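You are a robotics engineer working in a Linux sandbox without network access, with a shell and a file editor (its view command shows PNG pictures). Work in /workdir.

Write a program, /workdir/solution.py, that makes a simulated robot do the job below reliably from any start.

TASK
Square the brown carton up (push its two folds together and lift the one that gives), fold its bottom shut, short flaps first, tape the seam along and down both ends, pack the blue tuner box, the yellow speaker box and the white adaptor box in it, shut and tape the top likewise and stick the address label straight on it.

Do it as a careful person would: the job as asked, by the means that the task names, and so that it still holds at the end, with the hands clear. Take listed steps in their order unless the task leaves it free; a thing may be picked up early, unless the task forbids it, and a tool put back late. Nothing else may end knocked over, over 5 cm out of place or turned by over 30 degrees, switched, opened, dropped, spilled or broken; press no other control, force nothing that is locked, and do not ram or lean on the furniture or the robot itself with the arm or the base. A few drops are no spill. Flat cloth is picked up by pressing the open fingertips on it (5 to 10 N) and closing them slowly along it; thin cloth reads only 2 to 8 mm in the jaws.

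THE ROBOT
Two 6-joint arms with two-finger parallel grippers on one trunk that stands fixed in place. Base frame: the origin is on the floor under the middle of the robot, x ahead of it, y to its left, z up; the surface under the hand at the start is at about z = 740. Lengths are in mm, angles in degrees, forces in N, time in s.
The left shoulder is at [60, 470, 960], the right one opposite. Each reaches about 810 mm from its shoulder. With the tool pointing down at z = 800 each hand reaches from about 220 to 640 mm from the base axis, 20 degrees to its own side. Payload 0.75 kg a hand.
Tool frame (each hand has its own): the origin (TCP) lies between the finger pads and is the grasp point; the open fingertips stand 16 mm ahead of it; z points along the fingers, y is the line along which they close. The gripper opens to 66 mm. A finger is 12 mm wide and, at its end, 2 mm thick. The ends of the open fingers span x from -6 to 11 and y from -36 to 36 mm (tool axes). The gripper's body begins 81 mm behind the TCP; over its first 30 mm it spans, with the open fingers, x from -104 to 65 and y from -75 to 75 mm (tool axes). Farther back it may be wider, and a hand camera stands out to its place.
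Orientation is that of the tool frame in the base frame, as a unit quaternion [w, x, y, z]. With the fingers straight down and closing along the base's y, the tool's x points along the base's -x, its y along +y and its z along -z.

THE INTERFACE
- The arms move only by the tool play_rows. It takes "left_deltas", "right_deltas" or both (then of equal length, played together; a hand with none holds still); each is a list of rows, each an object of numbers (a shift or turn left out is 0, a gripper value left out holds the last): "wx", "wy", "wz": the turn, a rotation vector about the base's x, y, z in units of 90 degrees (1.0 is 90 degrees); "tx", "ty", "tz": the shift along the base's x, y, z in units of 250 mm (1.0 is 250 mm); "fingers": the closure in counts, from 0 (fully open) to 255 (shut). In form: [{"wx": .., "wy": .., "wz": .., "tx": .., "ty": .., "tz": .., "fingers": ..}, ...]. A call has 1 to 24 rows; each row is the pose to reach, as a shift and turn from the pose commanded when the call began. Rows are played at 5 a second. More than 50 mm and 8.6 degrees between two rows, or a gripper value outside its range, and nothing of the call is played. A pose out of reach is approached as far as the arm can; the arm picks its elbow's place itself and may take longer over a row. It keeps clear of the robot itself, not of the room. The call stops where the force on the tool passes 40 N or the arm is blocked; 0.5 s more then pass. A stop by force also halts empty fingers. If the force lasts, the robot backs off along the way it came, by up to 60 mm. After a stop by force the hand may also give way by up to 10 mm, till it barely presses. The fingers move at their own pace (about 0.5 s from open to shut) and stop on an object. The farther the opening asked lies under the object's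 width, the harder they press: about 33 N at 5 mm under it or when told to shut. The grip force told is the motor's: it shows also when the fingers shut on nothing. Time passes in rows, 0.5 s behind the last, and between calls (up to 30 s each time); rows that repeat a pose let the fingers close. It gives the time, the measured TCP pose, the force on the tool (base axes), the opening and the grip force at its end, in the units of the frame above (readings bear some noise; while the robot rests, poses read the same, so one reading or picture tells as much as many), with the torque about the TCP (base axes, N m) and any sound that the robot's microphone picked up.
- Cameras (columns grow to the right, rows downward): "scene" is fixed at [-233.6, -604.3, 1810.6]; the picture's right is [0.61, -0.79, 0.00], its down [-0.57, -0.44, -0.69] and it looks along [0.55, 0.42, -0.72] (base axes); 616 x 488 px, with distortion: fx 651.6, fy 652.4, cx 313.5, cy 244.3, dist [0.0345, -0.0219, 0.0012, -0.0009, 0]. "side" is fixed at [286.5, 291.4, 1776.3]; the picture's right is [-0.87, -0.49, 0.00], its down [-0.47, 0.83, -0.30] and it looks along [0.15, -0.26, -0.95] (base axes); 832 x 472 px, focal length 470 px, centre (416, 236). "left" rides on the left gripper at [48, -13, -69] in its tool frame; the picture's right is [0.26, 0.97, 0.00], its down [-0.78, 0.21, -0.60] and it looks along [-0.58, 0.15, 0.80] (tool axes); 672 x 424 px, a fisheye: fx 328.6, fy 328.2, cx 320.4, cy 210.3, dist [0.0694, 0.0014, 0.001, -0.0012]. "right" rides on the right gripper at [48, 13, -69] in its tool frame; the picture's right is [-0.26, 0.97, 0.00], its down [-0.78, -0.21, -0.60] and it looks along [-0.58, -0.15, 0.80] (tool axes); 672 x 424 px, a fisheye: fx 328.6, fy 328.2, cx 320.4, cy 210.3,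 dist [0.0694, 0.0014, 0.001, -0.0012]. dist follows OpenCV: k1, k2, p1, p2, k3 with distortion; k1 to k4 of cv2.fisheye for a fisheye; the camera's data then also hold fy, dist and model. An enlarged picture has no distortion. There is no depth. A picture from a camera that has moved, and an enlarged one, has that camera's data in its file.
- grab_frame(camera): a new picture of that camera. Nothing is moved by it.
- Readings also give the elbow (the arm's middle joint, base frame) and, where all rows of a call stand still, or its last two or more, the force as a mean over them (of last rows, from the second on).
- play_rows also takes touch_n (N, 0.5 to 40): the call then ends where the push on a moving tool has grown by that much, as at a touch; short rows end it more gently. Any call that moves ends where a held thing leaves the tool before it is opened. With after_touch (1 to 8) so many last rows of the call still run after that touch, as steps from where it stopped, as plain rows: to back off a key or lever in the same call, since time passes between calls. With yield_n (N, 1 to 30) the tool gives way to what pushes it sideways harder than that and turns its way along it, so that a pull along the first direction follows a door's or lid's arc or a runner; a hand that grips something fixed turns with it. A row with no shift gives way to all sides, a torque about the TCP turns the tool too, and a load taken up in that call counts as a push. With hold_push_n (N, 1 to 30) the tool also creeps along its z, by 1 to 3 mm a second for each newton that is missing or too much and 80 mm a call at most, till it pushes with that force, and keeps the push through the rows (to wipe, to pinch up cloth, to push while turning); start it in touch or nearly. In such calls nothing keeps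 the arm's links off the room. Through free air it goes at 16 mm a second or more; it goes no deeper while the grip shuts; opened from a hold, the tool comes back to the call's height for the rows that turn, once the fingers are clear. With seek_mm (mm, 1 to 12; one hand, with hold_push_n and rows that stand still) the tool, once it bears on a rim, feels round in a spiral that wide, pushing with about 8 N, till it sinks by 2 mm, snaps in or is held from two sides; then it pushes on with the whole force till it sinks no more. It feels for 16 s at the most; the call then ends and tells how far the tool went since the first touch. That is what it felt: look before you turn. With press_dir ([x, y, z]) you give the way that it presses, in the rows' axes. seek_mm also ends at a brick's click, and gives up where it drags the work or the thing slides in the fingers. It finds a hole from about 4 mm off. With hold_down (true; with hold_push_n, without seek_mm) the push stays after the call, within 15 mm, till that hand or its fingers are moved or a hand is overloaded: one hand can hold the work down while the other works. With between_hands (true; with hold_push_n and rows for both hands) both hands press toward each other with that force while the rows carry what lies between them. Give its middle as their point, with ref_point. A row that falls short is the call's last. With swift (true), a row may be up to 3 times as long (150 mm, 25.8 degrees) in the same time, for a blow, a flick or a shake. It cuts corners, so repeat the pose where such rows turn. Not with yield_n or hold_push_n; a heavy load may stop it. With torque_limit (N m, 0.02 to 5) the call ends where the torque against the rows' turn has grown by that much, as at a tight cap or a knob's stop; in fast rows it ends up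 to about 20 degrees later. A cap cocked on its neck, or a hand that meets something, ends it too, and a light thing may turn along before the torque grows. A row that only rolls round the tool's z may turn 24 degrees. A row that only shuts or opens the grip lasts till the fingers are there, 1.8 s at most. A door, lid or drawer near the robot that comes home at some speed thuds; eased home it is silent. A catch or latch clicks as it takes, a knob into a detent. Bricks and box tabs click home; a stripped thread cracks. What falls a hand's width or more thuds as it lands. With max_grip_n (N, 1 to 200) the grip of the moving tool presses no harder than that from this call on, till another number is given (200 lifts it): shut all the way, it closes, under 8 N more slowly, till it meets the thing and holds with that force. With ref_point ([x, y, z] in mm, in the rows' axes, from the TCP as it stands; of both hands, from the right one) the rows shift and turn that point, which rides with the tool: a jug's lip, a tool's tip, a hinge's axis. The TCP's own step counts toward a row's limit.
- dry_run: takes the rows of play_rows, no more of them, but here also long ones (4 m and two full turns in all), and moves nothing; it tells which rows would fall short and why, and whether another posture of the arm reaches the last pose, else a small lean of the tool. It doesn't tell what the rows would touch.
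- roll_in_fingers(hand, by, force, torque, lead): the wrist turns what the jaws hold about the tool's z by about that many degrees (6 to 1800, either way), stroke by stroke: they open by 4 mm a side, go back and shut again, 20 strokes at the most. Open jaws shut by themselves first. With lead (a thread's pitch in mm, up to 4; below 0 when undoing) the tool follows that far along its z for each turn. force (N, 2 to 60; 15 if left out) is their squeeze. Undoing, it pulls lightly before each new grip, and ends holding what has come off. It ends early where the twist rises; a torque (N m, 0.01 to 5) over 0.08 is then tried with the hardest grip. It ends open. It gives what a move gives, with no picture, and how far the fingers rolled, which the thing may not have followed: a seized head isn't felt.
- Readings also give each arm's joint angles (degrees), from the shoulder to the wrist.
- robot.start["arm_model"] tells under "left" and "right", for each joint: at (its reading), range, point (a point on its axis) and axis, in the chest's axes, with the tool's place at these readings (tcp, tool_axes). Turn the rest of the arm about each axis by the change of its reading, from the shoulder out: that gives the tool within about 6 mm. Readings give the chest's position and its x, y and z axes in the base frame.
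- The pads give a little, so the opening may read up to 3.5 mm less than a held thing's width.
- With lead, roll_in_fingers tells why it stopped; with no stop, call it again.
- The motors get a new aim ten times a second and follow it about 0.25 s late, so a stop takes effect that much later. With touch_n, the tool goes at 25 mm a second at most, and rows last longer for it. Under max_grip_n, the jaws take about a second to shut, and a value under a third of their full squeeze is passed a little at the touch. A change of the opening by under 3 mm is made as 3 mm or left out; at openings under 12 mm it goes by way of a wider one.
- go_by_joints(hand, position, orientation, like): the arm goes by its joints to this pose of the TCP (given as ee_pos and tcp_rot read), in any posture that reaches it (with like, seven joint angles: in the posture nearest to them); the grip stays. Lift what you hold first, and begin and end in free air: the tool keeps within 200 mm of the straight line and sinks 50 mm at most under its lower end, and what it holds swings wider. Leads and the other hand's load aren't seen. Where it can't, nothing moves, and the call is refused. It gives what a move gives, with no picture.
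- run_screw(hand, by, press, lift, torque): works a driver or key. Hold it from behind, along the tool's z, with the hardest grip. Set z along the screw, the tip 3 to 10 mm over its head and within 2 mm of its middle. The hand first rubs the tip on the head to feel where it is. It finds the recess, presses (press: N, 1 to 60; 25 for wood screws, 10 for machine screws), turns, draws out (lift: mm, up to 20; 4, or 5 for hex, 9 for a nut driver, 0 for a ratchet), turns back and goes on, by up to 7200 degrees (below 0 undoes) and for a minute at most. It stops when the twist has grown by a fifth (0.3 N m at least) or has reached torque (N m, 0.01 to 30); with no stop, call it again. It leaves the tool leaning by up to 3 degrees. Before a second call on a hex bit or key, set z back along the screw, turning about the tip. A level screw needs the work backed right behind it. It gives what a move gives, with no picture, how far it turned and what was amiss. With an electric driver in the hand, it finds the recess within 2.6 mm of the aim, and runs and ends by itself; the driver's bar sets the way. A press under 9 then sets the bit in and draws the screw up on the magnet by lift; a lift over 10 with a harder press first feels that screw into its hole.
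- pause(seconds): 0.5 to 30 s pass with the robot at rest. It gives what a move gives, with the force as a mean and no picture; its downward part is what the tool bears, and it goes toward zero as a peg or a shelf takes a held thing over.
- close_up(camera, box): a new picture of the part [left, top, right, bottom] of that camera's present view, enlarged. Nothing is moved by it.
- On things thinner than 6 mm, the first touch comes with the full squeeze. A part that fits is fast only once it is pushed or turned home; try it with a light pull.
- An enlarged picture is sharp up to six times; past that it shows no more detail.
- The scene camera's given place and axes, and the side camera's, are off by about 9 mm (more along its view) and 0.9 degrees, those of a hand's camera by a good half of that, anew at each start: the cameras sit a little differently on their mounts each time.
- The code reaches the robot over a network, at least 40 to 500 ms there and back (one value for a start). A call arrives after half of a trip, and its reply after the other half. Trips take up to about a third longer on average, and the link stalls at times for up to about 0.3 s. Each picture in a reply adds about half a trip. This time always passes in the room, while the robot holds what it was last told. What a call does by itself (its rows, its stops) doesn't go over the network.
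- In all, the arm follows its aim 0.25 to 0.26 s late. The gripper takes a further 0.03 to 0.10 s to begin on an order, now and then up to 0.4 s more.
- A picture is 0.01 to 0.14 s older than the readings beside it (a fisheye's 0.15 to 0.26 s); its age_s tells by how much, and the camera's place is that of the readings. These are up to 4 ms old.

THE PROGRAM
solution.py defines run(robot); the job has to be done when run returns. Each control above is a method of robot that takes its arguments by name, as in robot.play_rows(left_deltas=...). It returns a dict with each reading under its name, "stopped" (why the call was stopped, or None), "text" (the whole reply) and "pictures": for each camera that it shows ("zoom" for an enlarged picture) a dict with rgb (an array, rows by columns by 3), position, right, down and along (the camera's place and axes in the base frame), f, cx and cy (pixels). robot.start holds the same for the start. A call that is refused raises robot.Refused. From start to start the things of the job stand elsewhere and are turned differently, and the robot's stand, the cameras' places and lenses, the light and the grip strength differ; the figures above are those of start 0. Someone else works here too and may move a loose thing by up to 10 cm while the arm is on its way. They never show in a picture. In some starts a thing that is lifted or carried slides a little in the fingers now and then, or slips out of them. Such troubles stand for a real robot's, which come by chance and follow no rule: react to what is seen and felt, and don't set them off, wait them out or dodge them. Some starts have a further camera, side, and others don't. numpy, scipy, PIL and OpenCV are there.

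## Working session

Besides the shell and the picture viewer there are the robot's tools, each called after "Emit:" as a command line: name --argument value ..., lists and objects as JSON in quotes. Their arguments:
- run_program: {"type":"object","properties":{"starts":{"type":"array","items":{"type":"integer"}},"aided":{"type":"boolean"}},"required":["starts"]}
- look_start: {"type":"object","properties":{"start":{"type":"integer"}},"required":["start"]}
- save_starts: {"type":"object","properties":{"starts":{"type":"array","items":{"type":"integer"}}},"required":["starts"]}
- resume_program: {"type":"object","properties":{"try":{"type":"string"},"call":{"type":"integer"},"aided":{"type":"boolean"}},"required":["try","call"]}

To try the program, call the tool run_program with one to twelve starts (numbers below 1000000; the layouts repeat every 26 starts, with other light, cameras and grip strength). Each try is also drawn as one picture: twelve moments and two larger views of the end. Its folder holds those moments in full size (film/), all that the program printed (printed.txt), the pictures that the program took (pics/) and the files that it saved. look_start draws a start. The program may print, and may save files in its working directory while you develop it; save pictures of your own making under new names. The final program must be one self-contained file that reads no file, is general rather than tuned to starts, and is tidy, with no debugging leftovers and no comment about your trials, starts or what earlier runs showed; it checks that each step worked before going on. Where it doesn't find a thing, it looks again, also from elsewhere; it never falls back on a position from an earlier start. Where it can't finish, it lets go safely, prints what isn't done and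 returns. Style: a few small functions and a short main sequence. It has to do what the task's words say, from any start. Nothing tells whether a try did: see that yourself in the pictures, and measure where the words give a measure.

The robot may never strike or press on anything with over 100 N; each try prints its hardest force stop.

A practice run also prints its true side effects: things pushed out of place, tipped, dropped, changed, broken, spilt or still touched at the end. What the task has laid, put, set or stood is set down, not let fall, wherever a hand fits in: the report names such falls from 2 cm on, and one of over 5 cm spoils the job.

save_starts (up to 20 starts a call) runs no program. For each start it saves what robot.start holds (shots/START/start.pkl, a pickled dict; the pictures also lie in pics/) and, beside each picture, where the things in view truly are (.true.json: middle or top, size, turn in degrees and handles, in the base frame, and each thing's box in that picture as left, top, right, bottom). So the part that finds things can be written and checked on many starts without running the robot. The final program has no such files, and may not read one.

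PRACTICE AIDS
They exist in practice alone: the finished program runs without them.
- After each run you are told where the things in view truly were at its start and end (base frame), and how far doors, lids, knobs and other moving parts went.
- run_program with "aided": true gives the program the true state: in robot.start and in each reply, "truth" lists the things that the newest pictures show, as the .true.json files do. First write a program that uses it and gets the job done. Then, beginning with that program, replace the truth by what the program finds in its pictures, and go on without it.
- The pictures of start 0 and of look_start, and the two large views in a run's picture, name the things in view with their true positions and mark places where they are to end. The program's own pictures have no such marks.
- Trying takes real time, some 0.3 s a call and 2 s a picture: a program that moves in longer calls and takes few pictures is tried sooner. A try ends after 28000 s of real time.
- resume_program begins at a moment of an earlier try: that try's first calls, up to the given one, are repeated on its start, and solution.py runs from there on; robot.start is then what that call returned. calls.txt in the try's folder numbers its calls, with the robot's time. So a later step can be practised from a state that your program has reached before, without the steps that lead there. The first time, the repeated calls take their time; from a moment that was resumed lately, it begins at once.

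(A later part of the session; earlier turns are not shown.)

```bash
cd /workdir; cat p/h_tape.py p/i_pack.py; cat t/hook.py
```

```text
from g_flaps import *


# ---------------------------------------------------------------- taping

ROLLER = shift(139, -52, 2.5)
GUN_GRIP = hand([-45, -17, -21], 0, 0, 180)
HEAD_DOWN = pose(NONE, np.column_stack([-Z, -Y, -X]))
GUN_MASS = 0.37
SKEWS = 0, -5, 5, -9, 9


def take_gun(bot):
    """Takes the gun from above by its handle, near the roll. It then hangs head down between the fingertips."""
    right, gun = bot.right, bot.gun
    bot.find(gun, [right], offsets=CLOSE, enough=0.35)
    pick = easiest((gun.frame @ GUN_GRIP @ rz(skew) for skew in SKEWS), lambda T: right.ease([up(T, 300), T]), 2)
    bot.travel(right, up(pick, 90), pick, gap=52)
    bot.move(right.to(up(pick, 45)), mm=20, free=True)
    bot.move(right.to(pick), mm=10, rest=1)
    bot.grip([right], 0, max_grip_n=200)
    check(20 < right.gap < 36, 'the gun is not in the fingers')
    right.take(gun, drooped(0), GUN_MASS)
    bot.move(right.to(up(pick, 30)), mm=8)
    bot.move(right.to(up(pick, 300)), mm=14)
    bot.move(right.to(poised(75)), deg=5, free=True)
    bot.bend_over(right, deg=4)


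def level_gun(bot):
    """Held lightly for a moment, the gun swings toward the plumb line; the hand is tipped till it sits about square in it."""
    right = bot.right
    for tipped in (16, 26, 33, 40, 48, 58):
        bot.move(right.to(poised(-4 - tipped) + [0, 0, 4, 0, 0, 0]), deg=4, free=True)
        bot.grip([right], 0, max_grip_n=10)
        bot.grip([right], 0, max_grip_n=200)
        if see_gun_in_hand(bot) and droop_of(right.grasp) < -1:
            return
    raise Trouble('the gun does not settle in the fingers')


def drooped(droop):
    """The gun's frame in the tool, pivoted by this much between the fingertips."""
    return about(12 * Z, ry(-droop)) @ shift(8) @ inv(GUN_GRIP)


def droop_of(grasp):
    return bearing(grasp[0, 0], grasp[2, 0])


def butt_row(view, column, first):
    """The first row of this column at which the colour steps sharply: glints are smooth, the handle's end is not."""
    strip = view.rgb[first:, column - 6:column + 7].mean(1)
    steps = norm(2 * (strip[6:-2] - strip[2:-6]) - (strip[8:] - strip[:-8]), axis=1)
    sharp = np.nonzero(steps > 13)[0]
    return first + 4 + sharp[0] + steps[sharp[0]:sharp[0] + 6].argmax() if len(sharp) else None


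def see_gun_in_hand(bot):
    """The gun slides and pivots between the fingertips; the hand's camera shows how it sits now.
    Tells whether the handle's butt was in view, without which the droop is hard to judge."""
    right = bot.right
    check(right.gap > 15, 'the gun has slipped out')
    view, camera, droops = bot.look(right), inv(right.mount), np.arange(-23, 10)
    view.clear[2:-2, 2:-2] = 1
    columns, rows = view.project(np.array([put(camera @ drooped(droop), [-152, -17, 15]) for droop in droops])).T
    row = butt_row(view, int(columns.mean()), int(rows[0]))
    start = drooped(np.interp(row, rows, droops) if row else max(4, droop_of(right.grasp)))
    likes = view.like(RED), view.like(GLOSSY_TAPE), (np.indices(view.clear.shape)[0] < (row or 0)).astype(np.float32)
    shifts = np.mgrid[-15:20:1.0, 0:1, -3:4:1.5].reshape(3, -1).T
    parted, clear, _ = sum(contrast(view, like, put(camera @ start, part), shifts @ camera[:3, :3].T, 1.2) for like, part in zip(likes, (HUB, ROLL)))

    def refined(start, reaches):
        def model(x):
            return [put(camera @ about(12 * Z, twist(x)) @ start, part) for part in (HUB, ROLL, BUTT)]
        x, found = fit([view] * 3, likes, model, (6, 1, 2.5, 0.2, 2, 0.2), reaches, spacing=2)
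        return about(12 * Z, twist(x)) @ start, found
    kept, fresh = refined(right.grasp, (8, 5, 3)), refined(pose(shifts[(parted / (clear + 5)).argmax()]) @ start, (24, 12, 6, 3))
    grasp, found = fresh if fresh[1] > kept[1] + 0.04 else kept
    if found > 0.3:
        right.grasp = grasp
    right.tip = put(right.grasp, ROLLER[:3, 3])
    return found > 0.3 and row is not None


def rolling(bot, along, height, slope, wrung=0.0):
    """The hand's pose that puts the roller here over the seam, the handle at this slope, and wrings it against the grip."""
    return bot.carton.frame @ shift(0, along, TOP + height) @ rx(slope - 90) @ HEAD_DOWN @ inv(bot.right.grasp @ ROLLER) @ rz(wrung)


def roll(bot, *stations, push=None, **options):
    force = None if push is None else push[0] * bot.carton.frame[:3, 1] + push[1] * Z
    bot.move(bot.right.to(*(rolling(bot, *station) for station in stations), push=force), **options)


def tape_end(bot, way, slope, first, last):
    """Rolls along an end wall, pressing this way, till the tape is heard to run: harder and to either side if need be."""
    frame, along = bot.carton.frame, -136 * way
    bot.heard = []
    for aside, harder in ((0, 0), (0, 4), (13, 4), (-13, 4)):
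        bot.carton.frame = frame @ shift(aside)
        roll(bot, (along - 8 * way, first, slope), push=(0, 0), mm=6, deg=4)
        roll(bot, (along, first, slope, 3 * way), push=(3.5 * way, 0), mm=3, deg=2)
        roll(bot, (along, first, slope, (14 + harder) * way), push=(5.5 * way, 0), deg=2.5, rest=1)
        roll(bot, (along, last, slope, (18 + harder) * way), push=(6 * way, 0), mm=5, rest=1)
        if bot.heard.count('rip') > 1:
            break
    check('rip' in bot.heard, 'the tape does not stick to the end wall')


def tape_first_end(bot):
    bot.travel(bot.right, *(rolling(bot, *s) for s in ((-175, 80, 90), (-155, -42, 94), (0, 16, 90), (137, 4, 40), (135, -44, 40, -14))), bend=-1, deg=4)
    see_gun_in_hand(bot)
    roll(bot, (-165, -26, 94), (-152, -42, 94), mm=10, deg=4, free=True)
    tape_end(bot, 1, 94, -42, -7)
    roll(bot, (-139, -7, 92), push=(0.5, 0), deg=4)
    roll(bot, (-142, 10, 90), (-140, 34, 90), push=(0, 0), mm=7, rest=1)
    see_gun_in_hand(bot)


def pinning(frame, height):
    """The shut left fingers on the back flap, out of the gun's way."""
    return frame @ hand([64, 20, TOP + height], 204, 55)


def tape_top(bot):
    """Along the seam; halfway the tape holds the flaps, and the left hand moves aside to hold the carton.
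    A roller that has caught on the first edge twists the gun, which pries the fingers open."""
    frame, (left, right) = bot.carton.frame, bot.arms
    straight = right.gap
    bot.heard = []
    for start in (-109, -100, -90):
        roll(bot, (start, 30, 90), push=(0, 0), mm=7)
        roll(bot, (start, 15, 90), push=(0, -9), mm=4)
        roll(bot, (start + 38, 15, 90), push=(1.5, -9), mm=5)
        if right.gap < straight + 1.5:
            break
        roll(bot, (-135, 18, 90), (-140, 34, 90), push=(0, 0), mm=6)
    roll(bot, (-10, 15, 90), mm=10)
    check(bot.heard.count('rip') > 1, 'the tape does not stick to the seam')
    see_gun_in_hand(bot)
    bot.move(left.to(holding(frame, 15), holding(frame, 45, 110), push=NONE), mm=12)
    bot.travel(left, pinning(frame, 40), pinning(frame, 0), gap=0)
    bot.move(left.to(pinning(frame, 0), push=-14 * Z), mm=8)
    roll(bot, (90, 15, 90), (115, 15, 86), mm=8)


def tape_last_end(bot):
    """Over the edge, down the end wall, and the blade tipped into the tape."""
    roll(bot, (126, 18, 82), (142, 14, 76), push=(0, 0), mm=4)
    roll(bot, (143, 6, 55), (142, -10, 40), mm=6, deg=4, rest=1)
    see_gun_in_hand(bot)
    tape_end(bot, -1, 38, -11, -41)
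    roll(bot, (134, -40, 48, -14), (136, -40, 58, -12), mm=6, deg=2)
    roll(bot, (142, -36, 52), push=(0, 0), deg=3)
    roll(bot, (162, -32, 50), mm=8)


def lay_gun(bot):
    """Back on its place: head first, and then the handle down in an arc about the head."""
    right, gun = bot.right, bot.gun
    right.tip = TIP * Z
    bot.move(right.to(up(right.goal(), 85)), mm=12)
    bot.move(right.to(moved(right.goal(), np.r_[0, 0, 100, -30 * bot.carton.frame[:3, 1]])), mm=20, deg=4)
    bot.move(right.to(poised(-20)), mm=25, free=True)
    bot.travel(right, poised(75), deg=5)
    right.grasp = about(12 * Z, ry(-45)) @ right.grasp
    spots = [put(about([153, -17, -29], ry(angle)), GUN_GRIP[:3, 3]) - TIP * Z for angle in (48, 40, 30, 20, 10, 0)]
    arc = easiest(([gun.frame @ hand(spot, skew, 0, 180) for spot in spots] for skew in SKEWS), lambda arc: right.ease([up(arc[0], 120), *arc]), 2)
    bot.travel(right, up(arc[0], 120), *arc, mm=25)
    bot.move(right.to(up(arc[0], 30)), mm=15, free=True)
    bot.move(right.to(*arc), mm=8)
    bot.grip([right], 52)
    right.take(None)
    bot.move(right.to(up(arc[-1], 100)), mm=20)


def tape(bot):
    if not bot.left.push.any():
        hold_shut(bot)
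    bot.find(bot.carton, [bot.right], give=(1, 1, 1, 1, 1, 0))
    take_gun(bot)
    level_gun(bot)
    tape_first_end(bot)
    tape_top(bot)
    tape_last_end(bot)
    bot.move(bot.left.to(pinning(bot.carton.frame, 40), push=NONE), mm=10)
    bot.travel(bot.left, PARK, gap=OPEN)
    lay_gun(bot)
    see_carton(bot, upper=88)
from h_tape import *


# ---------------------------------------------------------------- packing

FLOOR = -HALF + 1.5 * CARD
BERTHS = (55, 3, 12), (61, 43, 13), (-8, -2, 0)


def pack_box(bot, box, berth):
    """Lays a box crosswise in the carton. A berth is its place along the seam, its height over the floor and its tilt."""
    left, frame, (along, height, tilt) = bot.left, bot.carton.frame, berth
    bot.find(box, [left], offsets=CLOSE, enough=0.45)
    length, width, thickness = np.ptp(box.blocks()[0], axis=0)
    grasp = hand([28, 0, thickness / 2 - 18], 0, 25)
    over = frame @ shift(0, 25, FLOOR + 195) @ grasp
    mouth = frame @ shift(0, along - tilt / 2, FLOOR + 125) @ rx(tilt) @ grasp
    rest = frame @ shift(0, along, FLOOR + height + (thickness + width * sin(tilt)) / 2) @ rx(tilt) @ grasp
    picks = sorted((box.frame @ rz(turn) @ grasp for turn in (0, 180)), key=lambda T: apart(T, over)[1])
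    pick = easiest((T @ rx(skew) for skew in (0, 6, -6, 12, -12, 18, -18, 24, -24) for T in picks), lambda T: left.ease([up(T, 65), T]))
    bot.travel(left, up(pick, 65), pick, gap=OPEN)
    bot.move(left.to(up(pick, 35)), free=True)
    bot.move(left.to(pick), mm=8)
    bot.grip([left], 0, max_grip_n=15)
    bot.grip([left], 0)
    check(abs(left.gap - width) < 6, 'the %s is not in the fingers' % box.name)
    left.take(box, inv(grasp), 0.15)
    bot.move(left.to(up(pick, 65)), mm=10)
    bot.travel(left, over, mouth, rest, mm=25)
    bot.move(left.to(mouth), mm=12, free=True)
    bot.move(left.to(rest), mm=8)
    bot.grip([left], width + 8)
    left.take(None)
    del bot.things[box.name]
    bot.move(left.to(mouth, over), mm=14)


def pack(bot):
    see_carton(bot)
    bring(bot, 395, max(-15, in_lane(bot, -10, 60)), 0, 8)
    for box, berth in zip(bot.boxes, BERTHS):
        pack_box(bot, box, berth)
    see_carton(bot)


# ---------------------------------------------------------------- labelling

def by_edge(frame, x, z, pitch):
    """The right fingers, one above the other, at the label's near end."""
    return frame @ shift(x, 0, z) @ ry(pitch) @ hand(NONE, -30, 90, 90)


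def stick_label(bot):
    left, right, label = bot.left, bot.right, bot.label
    spot = bot.carton.frame @ level(-45, 0, TOP, 90)

    def dab(x, z):
        return spot @ hand([x, 0, z], 180, 43)
    bot.find(label, [right], offsets=CLOSE)
    bot.travel(right, by_edge(label.frame, -90, 40, 38), by_edge(label.frame, -80, 0, 38), by_edge(label.frame, -41, 0, 38), gap=27)
    bot.move(right.to(by_edge(label.frame, -70, 0, 38)), mm=12, free=True)
    bot.move(right.to(by_edge(label.frame, -41, 0, 38)), mm=6)
    bot.grip([right], 0)
    bot.move(right.to(by_edge(label.frame, -46, 20, 38), by_edge(label.frame, -51, 55, 38), by_edge(label.frame, -90, 110, 30)), mm=8)
    bot.travel(left, dab(110, 110), dab(40, 0), dab(-40, 0), gap=40)
    bot.travel(right, by_edge(spot, -15, 130, 25), by_edge(spot, -33, 10, 40))
    bot.move(right.to(by_edge(spot, -15, 70, 25)), mm=15, free=True)
    bot.move(right.to(by_edge(spot, -23, 45, 27), by_edge(spot, -30, 25, 32), by_edge(spot, -33, 10, 40)), mm=5)
    bot.move(left.to(dab(35, 25)), free=True)
    bot.move(left.to(dab(35, 0), push=-8 * Z), mm=5, rest=1)
    bot.grip([right], 12)
    bot.move(right.to(by_edge(spot, -62, 12, 40), by_edge(spot, -90, 25, 40)), mm=5)
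    bot.move(right.to(by_edge(spot, -130, 110, 40)), free=True)
    for last, x in ((35, 0), (0, -38)):
        bot.move(left.to(dab(last, 14), dab(x, 14), push=NONE), mm=10)
        bot.move(left.to(dab(x, 0), push=-8 * Z), mm=5, rest=1)
    bot.move(left.to(dab(-38, 30), dab(20, 100), push=NONE), mm=12)
    see_carton(bot)


# ---------------------------------------------------------------- the job

STEPS = (survey, pop, stand_up, square, fold_bottom_short_flaps, fold_bottom_long_flaps, tape, turn_back, lay_down, set_upright,
         pack, fold_top_short_flaps, fold_top_long_flaps, tape, stick_label)


def run(robot):
    bot = Bot(robot)
    for step in STEPS:
        step(bot)
# ================================================================ development hook
import glob, os, pickle, traceback, time
np.set_printoptions(precision=1, suppress=True, linewidth=250)
FIRST, LAST, GUN_TRUTH, PEEK, SAVE = 0, 99, True, True, True
G = globals()


def say(*a):
    with open('log.txt', 'a') as f:
        print(*a, file=f)


def ints(v):
    return '[' + ' '.join('%d' % round(x) for x in v) + ']'


def where():
    names = [f.name for f in traceback.extract_stack() if f.filename == where.__code__.co_filename and f.lineno < where.__code__.co_firstlineno - 20]
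    return '/'.join([n for n in names if n not in ('move', 'call', 'run', '<genexpr>', '<listcomp>', 'attempt', 'find', 'look_at')][-2:])


class Spy:
    def __init__(self, robot):
        self.robot, self.Refused, self.start, self.calls, self.truth, self.time = robot, robot.Refused, robot.start, 0, {}, 0

    def __getattr__(self, name):
        def f(**kw):
            self.calls += 1
            r = getattr(self.robot, name)(**kw)
            self.time = r.get('time', self.time)
            if r.get('pictures'):
                self.truth.update({t['name']: t for t in r.get('truth', [])})
            else:
                self.truth, self.reply = {}, r
            return r
        return f


call0 = Bot.call
def call(bot, control, arms, **kw):
    n, goals, note = len(bot.heard), [(a.goal(), a.push) for a in arms], ''
    try:
        call0(bot, control, arms, **kw)
    except Trouble as e:
        note = 'STOP ' + str(e)[:190]
        raise
    finally:
        for a, (T, push) in zip(arms, goals):
            e = between(T, a.at())
            say('  #%d t%.0f %s %s%s tip%s e%s%s gap%.1f q%s%s %s %s' % (bot.robot.calls, bot.robot.time, where(), a.name[0], '' if control == 'play_rows' else ' ' + control,
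                ints(put(a.at(), TIP * Z)), ints(e[:3]), ints(e[3:]), a.gap, ints(a.reading + a.offset), ' P' + ints(push) if np.any(push) else '', ','.join(h for h in bot.heard[n:] if h), note))
Bot.call = call


def carton_truth(bot):
    t, c = bot.robot.truth, bot.carton
    P = np.array([v['centre'] for n, v in t.items() if n.startswith('brown carton') and 'centre' in v and ('wall' in n or n == 'brown carton')] +
                 [v['pivot'] for n, v in t.items() if 'flap' in n])
    s = ' wall %s' % ([round(v['now'] if 'back' not in n else 180 - v['now']) for n, v in t.items() if 'wall' in n][:1])
    for e in ('bottom', 'top'):
        s += ' ' + e[0] + ':' + ' '.join('%.0f' % t[k]['now'] if k in t else '-' for n in ('front', 'left', 'back', 'right') for k in ['brown carton %s %s flap' % (n, e)])
    if len(P) < 4:
        return s
    M = put(c.frame, [panel(i, c.angles[0])[:3, 3] * [1, 1, z] for i in range(4) for z in (1, 0, -1)])
    near = M[norm(P[:, None] - M, axis=2).argmin(1)]
    R = Rotation.align_vectors(P - P.mean(0), near - near.mean(0))[0]
    d = R.apply(c.place() - near.mean(0)) + P.mean(0) - c.place()
    return 'true-est %s rot %s res %.0f' % (ints(d), np.degrees(R.as_rotvec()), np.abs(R.apply(near - near.mean(0)) + P.mean(0) - P).max()) + s


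def thing_truth(bot, thing):
    if thing.name == 'carton':
        return carton_truth(bot)
    for n, v in bot.robot.truth.items():
        if thing.name in n and 'feeder' not in n and 'centre' in v:
            return 'true-est %s yaw %.1f tilt %s' % (ints(v['centre'] - thing.place()), wrap(v['yaw'] + 90 * (thing.name == 'label') - yaw_of(thing.frame), 180), v['tilt'])
    return ''


def slim(view):
    return dict(arm=view.arm.name, lens=view.lens, frame=view.frame, rgb=view.rgb.round().astype(np.uint8), clear=view.clear > 0.5, cast=view.arm.cast, reading=view.reading)


class Keeper(pickle.Pickler):
    def persistent_id(self, o):
        if isinstance(o, Spy):
            return 'robot'
        if callable(o) and G.get(getattr(o, '__name__', '')) is o and getattr(o, '__module__', '') == Spy.__module__:
            return o.__name__


def keep(name, what):
    with open(name, 'wb') as f:
        Keeper(f).dump(what)


def fetch(name, robot=None):
    u = type('U', (pickle.Unpickler,), {'persistent_load': lambda s, n: robot if n == 'robot' else G[n]})
    return u(open(name, 'rb')).load()


locate0 = locate
def locate(thing, views, span, turns, cell, *a, **k):
    r = locate0(thing, views, span, turns, cell, *a, **k)
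    SHARES.append('%.2f' % r[2])
    LOCATED[:] = views
    return r
SHARES, LOCATED = [], []

find0 = Bot.find
def find(bot, thing, arms, *a, **k):
    before, t = copy.deepcopy(thing), time.process_time()
    SHARES.clear()
    try:
        return find0(bot, thing, arms, *a, **k)
    finally:
        e = between(before.frame, thing.frame)
        say('FIND #%d %s %s at %s yaw %.1f moved %s%s %s found %s cpu %.1f | %s' % (bot.robot.calls, where(), thing.name, ints(thing.place()), yaw_of(thing.frame), ints(e[:3]), ints(e[3:]),
            ints(thing.angles), ' '.join(SHARES), time.process_time() - t, thing_truth(bot, thing)))
        if SAVE and len(LOCATED) < 5:
            keep('find_%03d.pkl' % bot.robot.calls, dict(before=before, after=thing, views=[slim(v) for v in LOCATED], options=k, truth=bot.robot.truth, where=where()))
Bot.find = find


def gun_truth(bot):
    g = bot.robot.truth.get('red tape gun')
    if not g:
        return None
    I = inv(bot.right.at())
    c, k = put(I, g['centre']), put(I, g['handles'][0])
    turn = lambda x: rz(x[1]) @ ry(-x[0]) @ rx(180)
    x = least_squares(lambda x: put(turn(x), unit([93.5, 17, 0])) - unit(c - k), [0, 0]).x
    T = pose(c) @ turn(x)
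    say('GUN #%d %s tcp in gun %s droop %.1f twist %.1f roller %s (est %s)' % (bot.robot.calls, where(), inv(T)[:3, 3], *x, (T @ ROLLER)[:3, 3], (bot.right.grasp @ ROLLER)[:3, 3]))
    return T


see_gun0 = see_gun_in_hand
def see_gun_in_hand(bot, *a, **k):
    before = bot.right.grasp
    ok = see_gun0(bot, *a, **k)
    view = bot.look(bot.right)
    T = gun_truth(bot)
    if SAVE:
        keep('gun_%03d.pkl' % bot.robot.calls, dict(view=slim(view), before=before, true=T, mount=bot.right.mount, gap=bot.right.gap, where=where()))
    if T is not None:
        say('    roller in carton', put(inv(bot.carton.frame) @ bot.right.at() @ T @ ROLLER, NONE) - TOP * Z, ok)
    return ok


def peek(bot, p=None, mm=280):
    for cam in ('scene',):
        c = bot.cams[cam]
        v = np.array([c['right'], c['down'], c['along']]) @ ((bot.carton.place() if p is None else p) - c['position'])
        u, r = v[:2] / v[2] * c['f'] + [c['cx'], c['cy']], mm * c['f'] / v[2]
        h, w = c['shape'][:2]
        box = np.clip([u[0] - r, u[1] - .75 * r, u[0] + r, u[1] + .75 * r], 0, [w, h, w, h]).round().astype(int).tolist()
        try:
            rgb = bot.robot.close_up(camera=cam, box=box)['pictures']['zoom']['rgb']
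            cv2.imwrite('peek_%03d.jpg' % bot.robot.calls, rgb[..., ::-1])
        except bot.robot.Refused:
            pass
    say('PEEK #%d %s %s' % (bot.robot.calls, where(), carton_truth(bot)))


def resumed(robot):
    s = robot.start
    if s['time'] < 1:
        return Bot(robot), 0
    mine = np.r_[s['time'] / 5, s['left_joint angles'], s['right_joint angles']]
    known = [(np.abs(mine - np.array(l.split()[2:], float)).sum(), -os.path.getmtime(f), os.path.dirname(f), l.split()[0]) for f in glob.glob('/workdir/runs/*/steps.txt') for l in open(f)]
    off, _, folder, i = min(known)
    bot, robot.calls = fetch('%s/step_%s.pkl' % (folder, i), robot)
    say('RESUMED', folder, i, 'off %.2f' % off)
    return bot, int(i)


def run(robot):
    robot = Spy(robot)
    bot, first = resumed(robot)
    if not first:
        bot.cams = {n: dict({k: np.array(v) for k, v in p.items() if k != 'rgb'}, shape=p['rgb'].shape) for n, p in robot.start['pictures'].items()}
    for i, step in list(enumerate(STEPS))[first:LAST + 1]:
        say('== %d %s from call %d t %.0f' % (i, step.__name__, robot.calls, robot.time))
        try:
            G.get('attempt', lambda bot, step: step(bot))(bot, step)
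        except Exception as e:
            say('FAILED', i, step.__name__, repr(e)[:200], '/'.join('%s:%d' % (f.name, f.lineno) for f in traceback.extract_tb(e.__traceback__)[1:]))
            print('failed in', step.__name__, repr(e)[:100])
            if hasattr(bot, 'carton'):
                peek(bot)
            return
        if PEEK:
            peek(bot)
        r = robot.pause(seconds=0.5)
        keep('step_%d.pkl' % (i + 1), (bot, robot.calls))
        with open('steps.txt', 'a') as f:
            print(i + 1, robot.calls, r['time'] / 5, *r['left_joint angles'], *r['right_joint angles'], file=f)
    say('DONE t %.0f' % robot.time)
```

```bash
cd /workdir; ls runs | tail -12; cat t/log.sh; cat t/ed.py; cat t/fake.py
```

```text
061_start10
061_start18
061_start7
062_start0
063_start21
063_start3
063_start7
063_start9
064_start7
065_start21
066_start3
067_start7
#!/bin/bash
# log.sh RUN [pattern] [width] [from step]: the key lines of each start's log
for d in /workdir/runs/$1*; do echo "=== $(basename $d)"; sed -n "/^== ${4:-0} /,\$p;" $d/log.txt | grep -E "${2:-FIND|FAILED|STOP|DONE|RETRY}" | grep -v take_stock | sed -e 's/ cpu [0-9.]*//' -e 's/see_carton carton at/C/' -e 's/ rot \[[^]]*\] res [0-9]*//' -e 's/^FIND //' -e 's/ t:.*//' -e 's/; the commanded.*//' -e 's/ q\[[^]]*\]//' -e 's/fold_//g' -e 's/true-est/te/' -e 's/moved/mv/' -e 's/found/f/' -e 's/^  //' | cut -c1-${3:-170}; done
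def sub(f,a,b,n=1):
    f='/workdir/'+(f if '/' in f else [p for p in __import__('glob').glob('p/'+f+'_*.py',root_dir='/workdir')][0])
    s=open(f).read(); assert s.count(a)>=1,(f,a); assert n==0 or s.count(a)==n,(f,a,s.count(a)); open(f,'w').write(s.replace(a,b))
def func(f,name,text):
    import re
    f='/workdir/'+(f if '/' in f else [p for p in __import__('glob').glob('p/'+f+'_*.py',root_dir='/workdir')][0])
    s=open(f).read(); m=re.search(r'^( *)def %s\(.*?\n(?=\n*(?:\1[^ \n]|[^ \n]|\Z))'%name,s,re.S|re.M); assert m,name
    open(f,'w').write(s[:m.start()]+text.strip('\n')+'\n'+s[m.end():])
"""Offline reach and clearance check on the 26 layouts: rows are followed exactly, finds give what is expected. fake.py [-v] [layouts]"""
import sys, pickle, os, traceback, time, glob, importlib
os.environ['OMP_NUM_THREADS']='1'
sys.path.insert(0,'/workdir/p')
names=[os.path.basename(f)[:-3] for f in sorted(glob.glob('/workdir/p/[a-z]_*.py'))]
MODS=[importlib.import_module(n) for n in names]
globals().update({k:v for k,v in vars(MODS[-1]).items() if not k.startswith('__')})
from multiprocessing import Pool
np.set_printoptions(precision=0,suppress=True,linewidth=200)
def patch(name,f):
    for m in MODS:
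        if hasattr(m,name): setattr(m,name,f)
    globals()[name]=f
LAY=pickle.load(open('/workdir/dev/layouts.pkl','rb')); START=pickle.load(open('/workdir/shots/7/start.pkl','rb'))
VERBOSE='-v' in sys.argv
class Fake:
    class Refused(Exception): pass
    start=START
def check0(ok,c):
    if not ok and ('reach' in c or 'free way' in c): raise Trouble(c)
patch('check',check0); patch('reconcile',lambda *a:None)
def where():
    return '/'.join(f.name for f in traceback.extract_stack() if '/p/' in f.filename and f.name not in ('move','call','run','<genexpr>','<listcomp>','attempt'))
def fake_call(bot,control,arms,**kw):
    bot.calls+=1; bot.time+=0.9+0.2*len(kw.get(arms[0].name+'_deltas',[0]*8))
    for a in arms:
        a.reading=a.q-a.offset
        rows=kw.get(a.name+'_deltas',[{}])
        if 'fingers' in rows[-1]: a.gap=max(1.5,OPEN*(1-rows[-1]['fingers']/255))
        if a.holds: a.gap=30
    for a in arms:
        path=np.array(a.__dict__.pop('lastpath',[a.q])); balls=np.array([a.balls(q) for q in path]); P=balls[...,:3].reshape(-1,3); R=balls[...,3].ravel()
        out={}
        for n,t in bot.things.items():
            if t is not a.holds and n!='carton': out[n]=(distance(P,t.solid())-R).min()
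        big=np.tile(np.arange(balls.shape[1])>=6,len(path))
        if 'carton' in bot.things: out['carton']=(distance(P[big],bot.carton.solid())-R[big]).min()
        out['table']=(P[big,2]-R[big]).min()-740; out['body']=(distance(P,ROOM[1:])-R).min()
        o=bot.other(a).balls(bot.other(a).q); out['arm']=(norm(balls[-1,:,None,:3]-o[:,:3],axis=2)-o[:,3]-balls[-1,:,3:]).min()
        out['card']=(distance(P,np.array([block([720,0,850],[120,1200,220])]))-R).min()
        mom=max(abs(sum(a.torques(q)[:2])[1]) for q in path); q5=np.abs(path[:,4]).min()
        w=where(); bot.notes.append((w,a.name,out,mom,q5))
        if VERBOSE: print('#%d t%.0f %s n%d %s q %s mom %.1f q5 %.0f'%(bot.calls,bot.time,w,len(path),a.name[0],a.q,mom,q5),{k:round(v) for k,v in out.items() if v<10})
Bot.call=fake_call
rows0=Arm.rows
def rows(a,path,pushes,gap):
    a.lastpath=path; return rows0(a,path,pushes,gap)
Arm.rows=rows
Arm.check_command=lambda a:None
def look(bot,arm): bot.time+=0.5; return type('V',(),dict(like=lambda s,*c:np.zeros((424,672))))()
Bot.look=look
patch('see_gun_in_hand',lambda bot:None)
def true_frame(bot,thing):
    L=bot.layout; lab=L['address label']; F=level(*lab['centre'],lab['yaw']+90)
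    if thing.name=='label': return F
    if thing.name=='tape gun':
        g=L.get('red tape gun'); return level(*g['centre'],g['yaw']) if g else F@shift(-81,-127,-46)
    if thing.name=='order board':
        g=L.get('order board')
        if g: return level(*g['centre'][:2],748,g['yaw'])
        g=L['yellow speaker box']; return level(*g['centre'][:2],748,g['yaw'])
    g=L[thing.name]; return level(*g['centre'],g['yaw'])
def find(bot,thing,arms,views=None,offsets=VANTAGES,**k):
    if views is None: bot.look_at(arms,thing.place(),offsets[0])
    if thing.name!='carton' and thing.name not in bot.things: thing.frame=true_frame(bot,thing)
    bot.things[thing.name]=thing
    return [None]
Bot.find=find
def survey0(bot):
    c=bot.layout.get('brown carton',{'centre':[450,0,742],'yaw':-90})
    bot.carton=Thing('carton',[BROWN],carton_shape,level(*c['centre'][:2],TABLE+7,c['yaw']+90)@shift(0,-85,0)@LYING,[2,0,0,0,0,0])
    for q in SURVEY: bot.move(*(arm.to(q) for arm in bot.arms), free=True)
    bot.things['carton']=bot.carton; take_stock(bot,[])
pf=press_folds
def press0(bot,F,force):
    return pf(bot,F,force) or True
patch('press_folds',press0)
posture0=Arm.follow
def posture(a,poses,bend=1):
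    q=posture0(a,poses,bend)
    if q is None and 'vantage' not in where(): a.failed=poses,bend
    return q
Arm.follow=posture
def why(bot):
    out=''
    for a in bot.arms:
        if not hasattr(a,'failed'): continue
        poses,bend=a.failed; q=np.array([0,0,90,0,90*bend,0.]); out+='\n   '+a.name[0]
        for T in poses:
            n=a.ik(T,q); out+=' far%.0f'%norm(put(T,-HAND*Z)-a.shoulder) if n is None else ' '+str(n.round().astype(int)).replace('  ',' ').replace('  ',' ')
            q=q if n is None else n
    return out
def one(k):
    bot=Bot(Fake()); bot.layout=LAY[k]; bot.calls=0; bot.time=0; bot.notes=[]; msg=''; t0=time.time()
    for a in bot.arms: a.offset=np.random.RandomState(k+a.side+1).randn(6)*[.7,.7,.7,1.5,1.5,1.5]; a.give_in()
    for step in STEPS:
        [a.__dict__.pop('failed',0) for a in bot.arms]
        try: (survey0 if step is survey else step)(bot)
        except Trouble as e:
            msg+=' FAIL %s: %s;'%('/'.join('%s:%d'%(f.name,f.lineno) for f in traceback.extract_tb(e.__traceback__) if '/p/' in f.filename),e)
            if '-w' in sys.argv: msg+=why(bot)
            break
    return k,'%2d lane %s w%.0f calls %d t %.0f cpu %.0f'%(k,bot.lane[1,3].round(),bot.lane_width,bot.calls,bot.time,time.time()-t0)+msg,bot.notes
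if __name__=='__main__':
    ks=[int(a) for a in sys.argv[1:] if a.isdigit()] or range(26); worst={}
    for k,s,notes in (map if VERBOSE else Pool(2).imap)(one,ks):
        print(s)
        for w,h,out,mom,q5 in notes:
            for n,v in list(out.items())+[('moment',(11.3-mom)*10),('q5',q5-10)]:
                if v<0: worst.setdefault((w,h,n),{}); worst[w,h,n][k]=min(worst[w,h,n].get(k,0),v)
    if '-q' not in sys.argv:
        for key,d in worst.items(): k=min(d,key=d.get); print('%-60s %s %-20s worst %.0f (%d) in %d'%(key[0][-60:],key[1][0],key[2],d[k],k,len(d)))
```

```bash
cd /workdir; tail -32 runs/067_start7/log.txt | cut -c1-200; echo; grep -n "== 9" -A 22 runs/063_start9/log.txt | cut -c1-260; ls runs/067_start7
```

```text
  #235 t556 tape_last_end/roll r tip[249 107 1078] e[10 -3 1][-1 -1 -1] gap27.9 q[79 19 105 30 -44 -71] P[5 -3 0] snap 
GUN #236 tape/tape_last_end tcp in gun [-60.3 -22.4  -3.4] droop -5.8 twist 21.1 roller [173.8  98.7 -26.1] (est [194.7  34.8 -28.7])
    roller in carton [  4.  145.2 -47. ] axis [-57.3   0.   -0.3] wanted (136, -40, 58, -12)
  #237 t559 tape_last_end/roll r tip[220 124 1071] e[1 -1 -1][0 1 0] gap25.0 q[83 21 103 34 -44 -65]  
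GUN #238 tape/tape_last_end tcp in gun [-61.6 -22.3  -3.6] droop -5.2 twist 12.9 roller [187.6  73.4 -24.4] (est [194.7  34.8 -28.7])
    roller in carton [  2.4 177.5 -54.9] axis [-57.3  -1.6  -0.1] wanted (142, -36, 52)
  #239 t561 tape_last_end/roll r tip[197 139 1071] e[0 -1 -2][0 1 0] gap25.0 q[86 23 100 38 -45 -71]  
GUN #240 tape/tape_last_end tcp in gun [-61.5 -22.1  -4.2] droop -5.2 twist 12.8 roller [187.5  73.2 -25. ] (est [194.7  34.8 -28.7])
    roller in carton [  2.1 198.9 -53.5] axis [-57.3  -1.7  -0.2] wanted (162, -32, 50)
  #241 t564 tape l tip[421 38 968] e[0 1 -1][0 0 0] gap0.0 q[33 27 84 60 60 -95]  
  #242 t569 tape/travel l tip[368 472 1077] e[0 2 -2][0 0 0] gap65.7 q[-1 -20 105 0 80 -1]  
  #243 t572 tape/lay_gun r tip[195 141 1156] e[-2 1 -2][0 1 0] gap25.0 q[86 16 93 50 -34 -86]  
  #244 t575 tape/lay_gun r tip[196 138 1265] e[1 0 -1][0 0 0] gap22.8 q[84 21 83 23 -54 -70]  
  #245 t579 tape/lay_gun r tip[447 -125 1332] e[3 2 1][0 0 0] gap22.5 q[44 -6 102 11 -36 -33]  
  #246 t583 tape/lay_gun r tip[461 -399 1325] e[1 1 1][0 0 0] gap21.8 q[10 -30 119 0 -19 0]  
  #247 t585 bend_over/travel r tip[461 -399 1324] e[2 1 0][0 0 0] gap21.8 q[10 -30 120 0 -19 0]  
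  #248 t587 travel/bend_over r tip[473 -399 1248] e[1 -2 0][0 0 0] gap21.8 q[10 -30 120 3 0 -3]  
  #249 t588 travel/bend_over r tip[470 -398 1217] e[0 -1 0][0 0 0] gap21.8 q[10 -30 120 0 8 0]  
  #250 t590 travel/bend_over r tip[460 -401 1174] e[1 -1 -1][0 0 0] gap21.8 q[10 -30 120 1 20 -1]  
  #251 t594 lay_gun/travel r tip[311 -428 1039] e[-2 -2 -2][0 0 0] gap21.8 q[9 -30 120 0 75 0]  
  #252 t598 lay_gun/travel r tip[392 -456 1041] e[-1 1 1][1 0 0] gap21.7 q[2 -10 101 1 82 -95]  
  #253 t601 lay_gun/travel r tip[450 -496 1015] e[-1 -1 0][0 1 0] gap21.7 q[-4 7 87 0 87 -170]  
  #254 t604 tape/lay_gun r tip[450 -497 924] e[-1 -2 0][0 1 0] gap21.7 q[-4 10 100 0 71 -170]  
  #255 t608 tape/lay_gun r tip[405 -491 850] e[3 0 4][0 0 0] gap21.8 q[-3 9 118 0 53 -169]  
  #256 t612 tape/lay_gun r tip[370 -486 760] e[3 2 4][0 0 1] gap21.8 q[-3 17 130 0 33 -169]  
  #257 t614 lay_gun/grip r tip[368 -486 759] e[1 2 3][0 0 0] gap51.7 q[-3 17 130 0 32 -169]  
  #258 t616 tape/lay_gun r tip[367 -487 857] e[0 1 1][0 0 1] gap51.7 q[-3 2 126 0 52 -170]  
  #259 t619 see_carton/travel l tip[303 144 1177] e[-1 1 -2][0 0 0] gap65.7 q[48 9 53 11 108 -4]  
  #260 t624 see_carton/travel r tip[308 -197 1179] e[-2 0 3][0 0 0] gap65.8 q[41 2 62 11 108 -11]  
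FIND #262 tape/see_carton carton at [400 -27 877] yaw 55.3 moved [-1 0 0][0 0 -1] [88 88 88 88 88 0] found 0.88 cpu 0.7 | true-est [4 3 -1] rot [-0.   0.1  0.4] res 1 wall [88] b:90 95 90 95 t:0 -1 - 
PEEK #263  true-est [4 3 -1] rot [-0.   0.1  0.4] res 1 wall [88] b:90 95 90 95 t:0 -1 - -
DONE t 628

360:== 9 set_upright from call 309 t 733
361-  #310 t737 bend_over/travel l tip[458 400 1176] e[-1 0 0][0 0 0] gap65.9 q[10 -30 120 1 21 -1]  
362-  #311 t738 travel/bend_over l tip[471 397 1245] e[-1 -1 -1][0 0 0] gap65.9 q[10 -30 120 -2 1 2]  
363-  #312 t740 travel/bend_over l tip[470 400 1276] e[0 2 -1][0 0 0] gap65.9 q[10 -30 120 -1 -7 1]  
364-  #313 t742 travel/bend_over l tip[458 401 1324] e[-1 2 1][0 0 0] gap65.9 q[10 -30 120 -1 -20 2]  
365-  #314 t746 quarter_turn/travel l tip[491 259 1271] e[2 1 1][0 0 1] gap65.9 q[10 -7 112 -47 -57 68]  
366-  #315 t751 quarter_turn/travel l tip[429 185 932] e[1 -2 3][0 -1 0] gap65.9 q[10 36 105 -90 -90 128]  
367-  #316 t755 quarter_turn/travel r tip[313 -78 1101] e[1 -1 0][0 0 0] gap0.0 q[34 10 85 57 81 -76]  
368-  #317 t759 quarter_turn/travel r tip[435 -100 930] e[-2 0 1][0 0 0] gap0.0 q[22 30 105 96 67 -135]  
369-  #318 t761 set_upright/quarter_turn l tip[429 184 858] e[1 0 -1][0 0 0] gap65.9 q[10 48 102 -90 -90 120]  
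370-  #318 t761 set_upright/quarter_turn r tip[437 -99 859] e[0 -1 0][0 0 0] gap0.0 q[22 41 104 100 69 -144]  
371-  #319 t763 set_upright/quarter_turn l tip[429 167 861] e[0 -1 2][0 0 0] gap65.9 q[12 48 101 -88 -89 121] P[0 -14 0]  
372-  #319 t763 set_upright/quarter_turn r tip[435 -80 861] e[-1 2 2][0 0 1] gap0.0 q[25 41 102 101 67 -143] P[0 14 0]  
373-  #320 t768 set_upright/quarter_turn l tip[369 169 892] e[-1 -1 -1][0 0 0] gap65.9 q[14 34 118 -88 -84 96] P[0 -14 0]  
374-  #320 t768 set_upright/quarter_turn r tip[377 -78 890] e[-2 2 -3][0 0 1] gap0.0 q[29 31 115 106 65 -147] P[0 14 0]  
375-  #321 t772 set_upright/quarter_turn l tip[370 170 837] e[0 0 0][0 1 0] gap65.9 q[16 36 126 -77 -73 19] P[0 -14 0]  
376-  #321 t772 set_upright/quarter_turn r tip[377 -77 835] e[-2 4 -1][0 0 1] gap0.0 q[29 40 113 108 67 -154] P[0 14 0]  
377-  #322 t774 set_upright/quarter_turn l tip[370 169 822] e[-1 -1 -1][0 0 0] gap65.9 q[16 39 125 -76 -73 16] P[0 -14 0]  
378-  #322 t774 set_upright/quarter_turn r tip[375 -78 820] e[-3 2 -3][0 0 1] gap0.0 q[29 43 112 109 68 -156] P[0 14 0]  
379-  #323 t775 set_upright/quarter_turn l tip[370 184 821] e[0 -1 -2][0 0 0] gap65.9 q[14 39 126 -78 -74 15]  
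380-  #323 t775 set_upright/quarter_turn r tip[380 -95 824] e[0 0 1][0 0 0] gap0.0 q[26 42 114 108 70 -157]  
381-  #324 t777 set_upright/quarter_turn l tip[369 189 893] e[-1 1 0][0 0 0] gap65.9 q[13 25 130 -82 -73 26]  
382-  #324 t777 set_upright/quarter_turn r tip[380 -99 894] e[0 -1 1][0 0 0] gap0.0 q[26 30 117 104 67 -147]  
calls.txt
film
film.png
find_164.pkl
find_166.pkl
find_262.pkl
gun_184.pkl
gun_187.pkl
gun_189.pkl
gun_191.pkl
gun_193.pkl
gun_195.pkl
gun_197.pkl
gun_199.pkl
gun_201.pkl
gun_203.pkl
gun_205.pkl
gun_207.pkl
gun_209.pkl
gun_211.pkl
gun_213.pkl
gun_219.pkl
gun_221.pkl
gun_224.pkl
gun_226.pkl
gun_228.pkl
gun_230.pkl
gun_232.pkl
gun_234.pkl
gun_236.pkl
gun_238.pkl
gun_240.pkl
log.txt
peek_263.jpg
pics
printed.txt
solution.py
step_7.pkl
steps.txt
```

```bash
cd /workdir; sed -n '383,392p' runs/063_start9/log.txt | cut -c1-330; echo; grep -B8 -A2 "out of reach" runs/063_start7/log.txt | cut -c1-330; echo; cat runs/067_start7/printed.txt | head -30; grep FIND runs/067_start7/log.txt | cut -c1-200
```

```text
  #325 t782 bend_over/travel l tip[223 367 1461] e[-1 0 -2][0 0 0] gap65.9 q[10 -55 124 -31 -40 11]  
  #326 t785 bend_over/travel l tip[172 448 1493] e[-281 48 161][-5 -36 0] gap65.9 q[7 -66 120 -6 -20 8]  STOP left hand out of reach, approached as far as the arm can: row 10 (row 10: the arm can't take that pose from this posture; short by 20.0 mm and 2.0 degrees)
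FIND #326 quarter_turn/see_carton carton at [405 46 797] yaw 1.9 moved [0 0 0][0 0 0] [91 87 88 87 88 1] found  cpu 0.1 |  wall [] b:- - - - t:- - - -
FAILED 9 set_upright Trouble("left hand out of reach, approached as far as the arm can: row 10 (row 10: the arm can't take that pose from this posture; short by 20.0 mm and 2.0 degrees)") <lambda>:1666/set_upright:1137/quarter_turn:1129/see_carton:889/find:1596/find:817/look_at:811/travel:778/bend_over:767/travel:789/move:729/ca
PEEK #327  true-est [-7 0 -5] rot [-0.  -0.   0.1] res 1 wall [91] b:90 - 90 93 t:0 0 1 0

  #256 t621 lay_gun/grip r tip[368 -486 758] e[1 1 2][0 0 1] gap51.7 q[-3 18 130 0 32 -169]  
  #257 t623 tape/lay_gun r tip[365 -486 858] e[-2 1 2][0 0 1] gap51.7 q[-3 2 126 0 52 -169]  
  #258 t627 see_carton/travel l tip[304 139 1176] e[1 -1 -3][0 0 0] gap65.9 q[48 10 52 11 108 -3]  
  #259 t632 see_carton/travel r tip[307 -199 1179] e[-1 1 3][0 0 0] gap65.7 q[41 1 63 12 108 -12]  
FIND #261 tape/see_carton carton at [385 -18 877] yaw 54.8 moved [-15 12 0][0 0 -1] [88 88 88 88 88 0] found 0.86 cpu 0.5 | true-est [4 2 -1] rot [0.  0.  0.5] res 1 wall [88] b:53 95 54 95 t:1 -1 0 -
PEEK #262  true-est [4 2 -1] rot [0.  0.  0.5] res 1 wall [88] b:53 95 54 95 t:1 -1 0 -
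== 7 turn_back from call 263 t 636
  #264 t640 turn_back/travel l tip[255 72 937] e[-1 -2 0][0 0 0] gap65.9 q[72 5 110 -24 44 51]  
  #265 t644 turn_back/travel r tip[145 -321 1381] e[-130 -109 15][11 33 -33] gap0.0 q[29 -37 63 25 103 -36]  STOP right hand out of reach, approached as far as the arm can: row 14 (row 14: the arm can't take that pose from this posture; short by 17.0 mm and 6.0 degrees)
FAILED 7 turn_back Trouble("right hand out of reach, approached as far as the arm can: row 14 (row 14: the arm can't take that pose from this posture; short by 17.0 mm and 6.0 degrees)") <lambda>:1666/turn_back:1097/travel:789/move:729/call:1524/call:704
PEEK #266  true-est [4 2 -1] rot [0.  0.  0.5] res 1 wall [88] b:53 95 54 95 t:1 -1 0 -

FIND #164 tape carton at [401 -27 877] yaw 55.9 moved [1 3 0][0 0 0] [88 88 88 88 88 0] found 0.98 cpu 0.4 | true-est [4 2 -1] rot [-0.1 -0.1  0.5] res 1 wall [88] b:90 95 90 95 t:0 -1 2 -
FIND #166 tape/take_gun tape gun at [414 -475 777] yaw -5.5 moved [-3 2 0][0 0 -1] [] found 0.71 cpu 0.2 | 
FIND #262 tape/see_carton carton at [400 -27 877] yaw 55.3 moved [-1 0 0][0 0 -1] [88 88 88 88 88 0] found 0.88 cpu 0.7 | true-est [4 3 -1] rot [-0.   0.1  0.4] res 1 wall [88] b:90 95 90 95 t:0 -1 - 
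```

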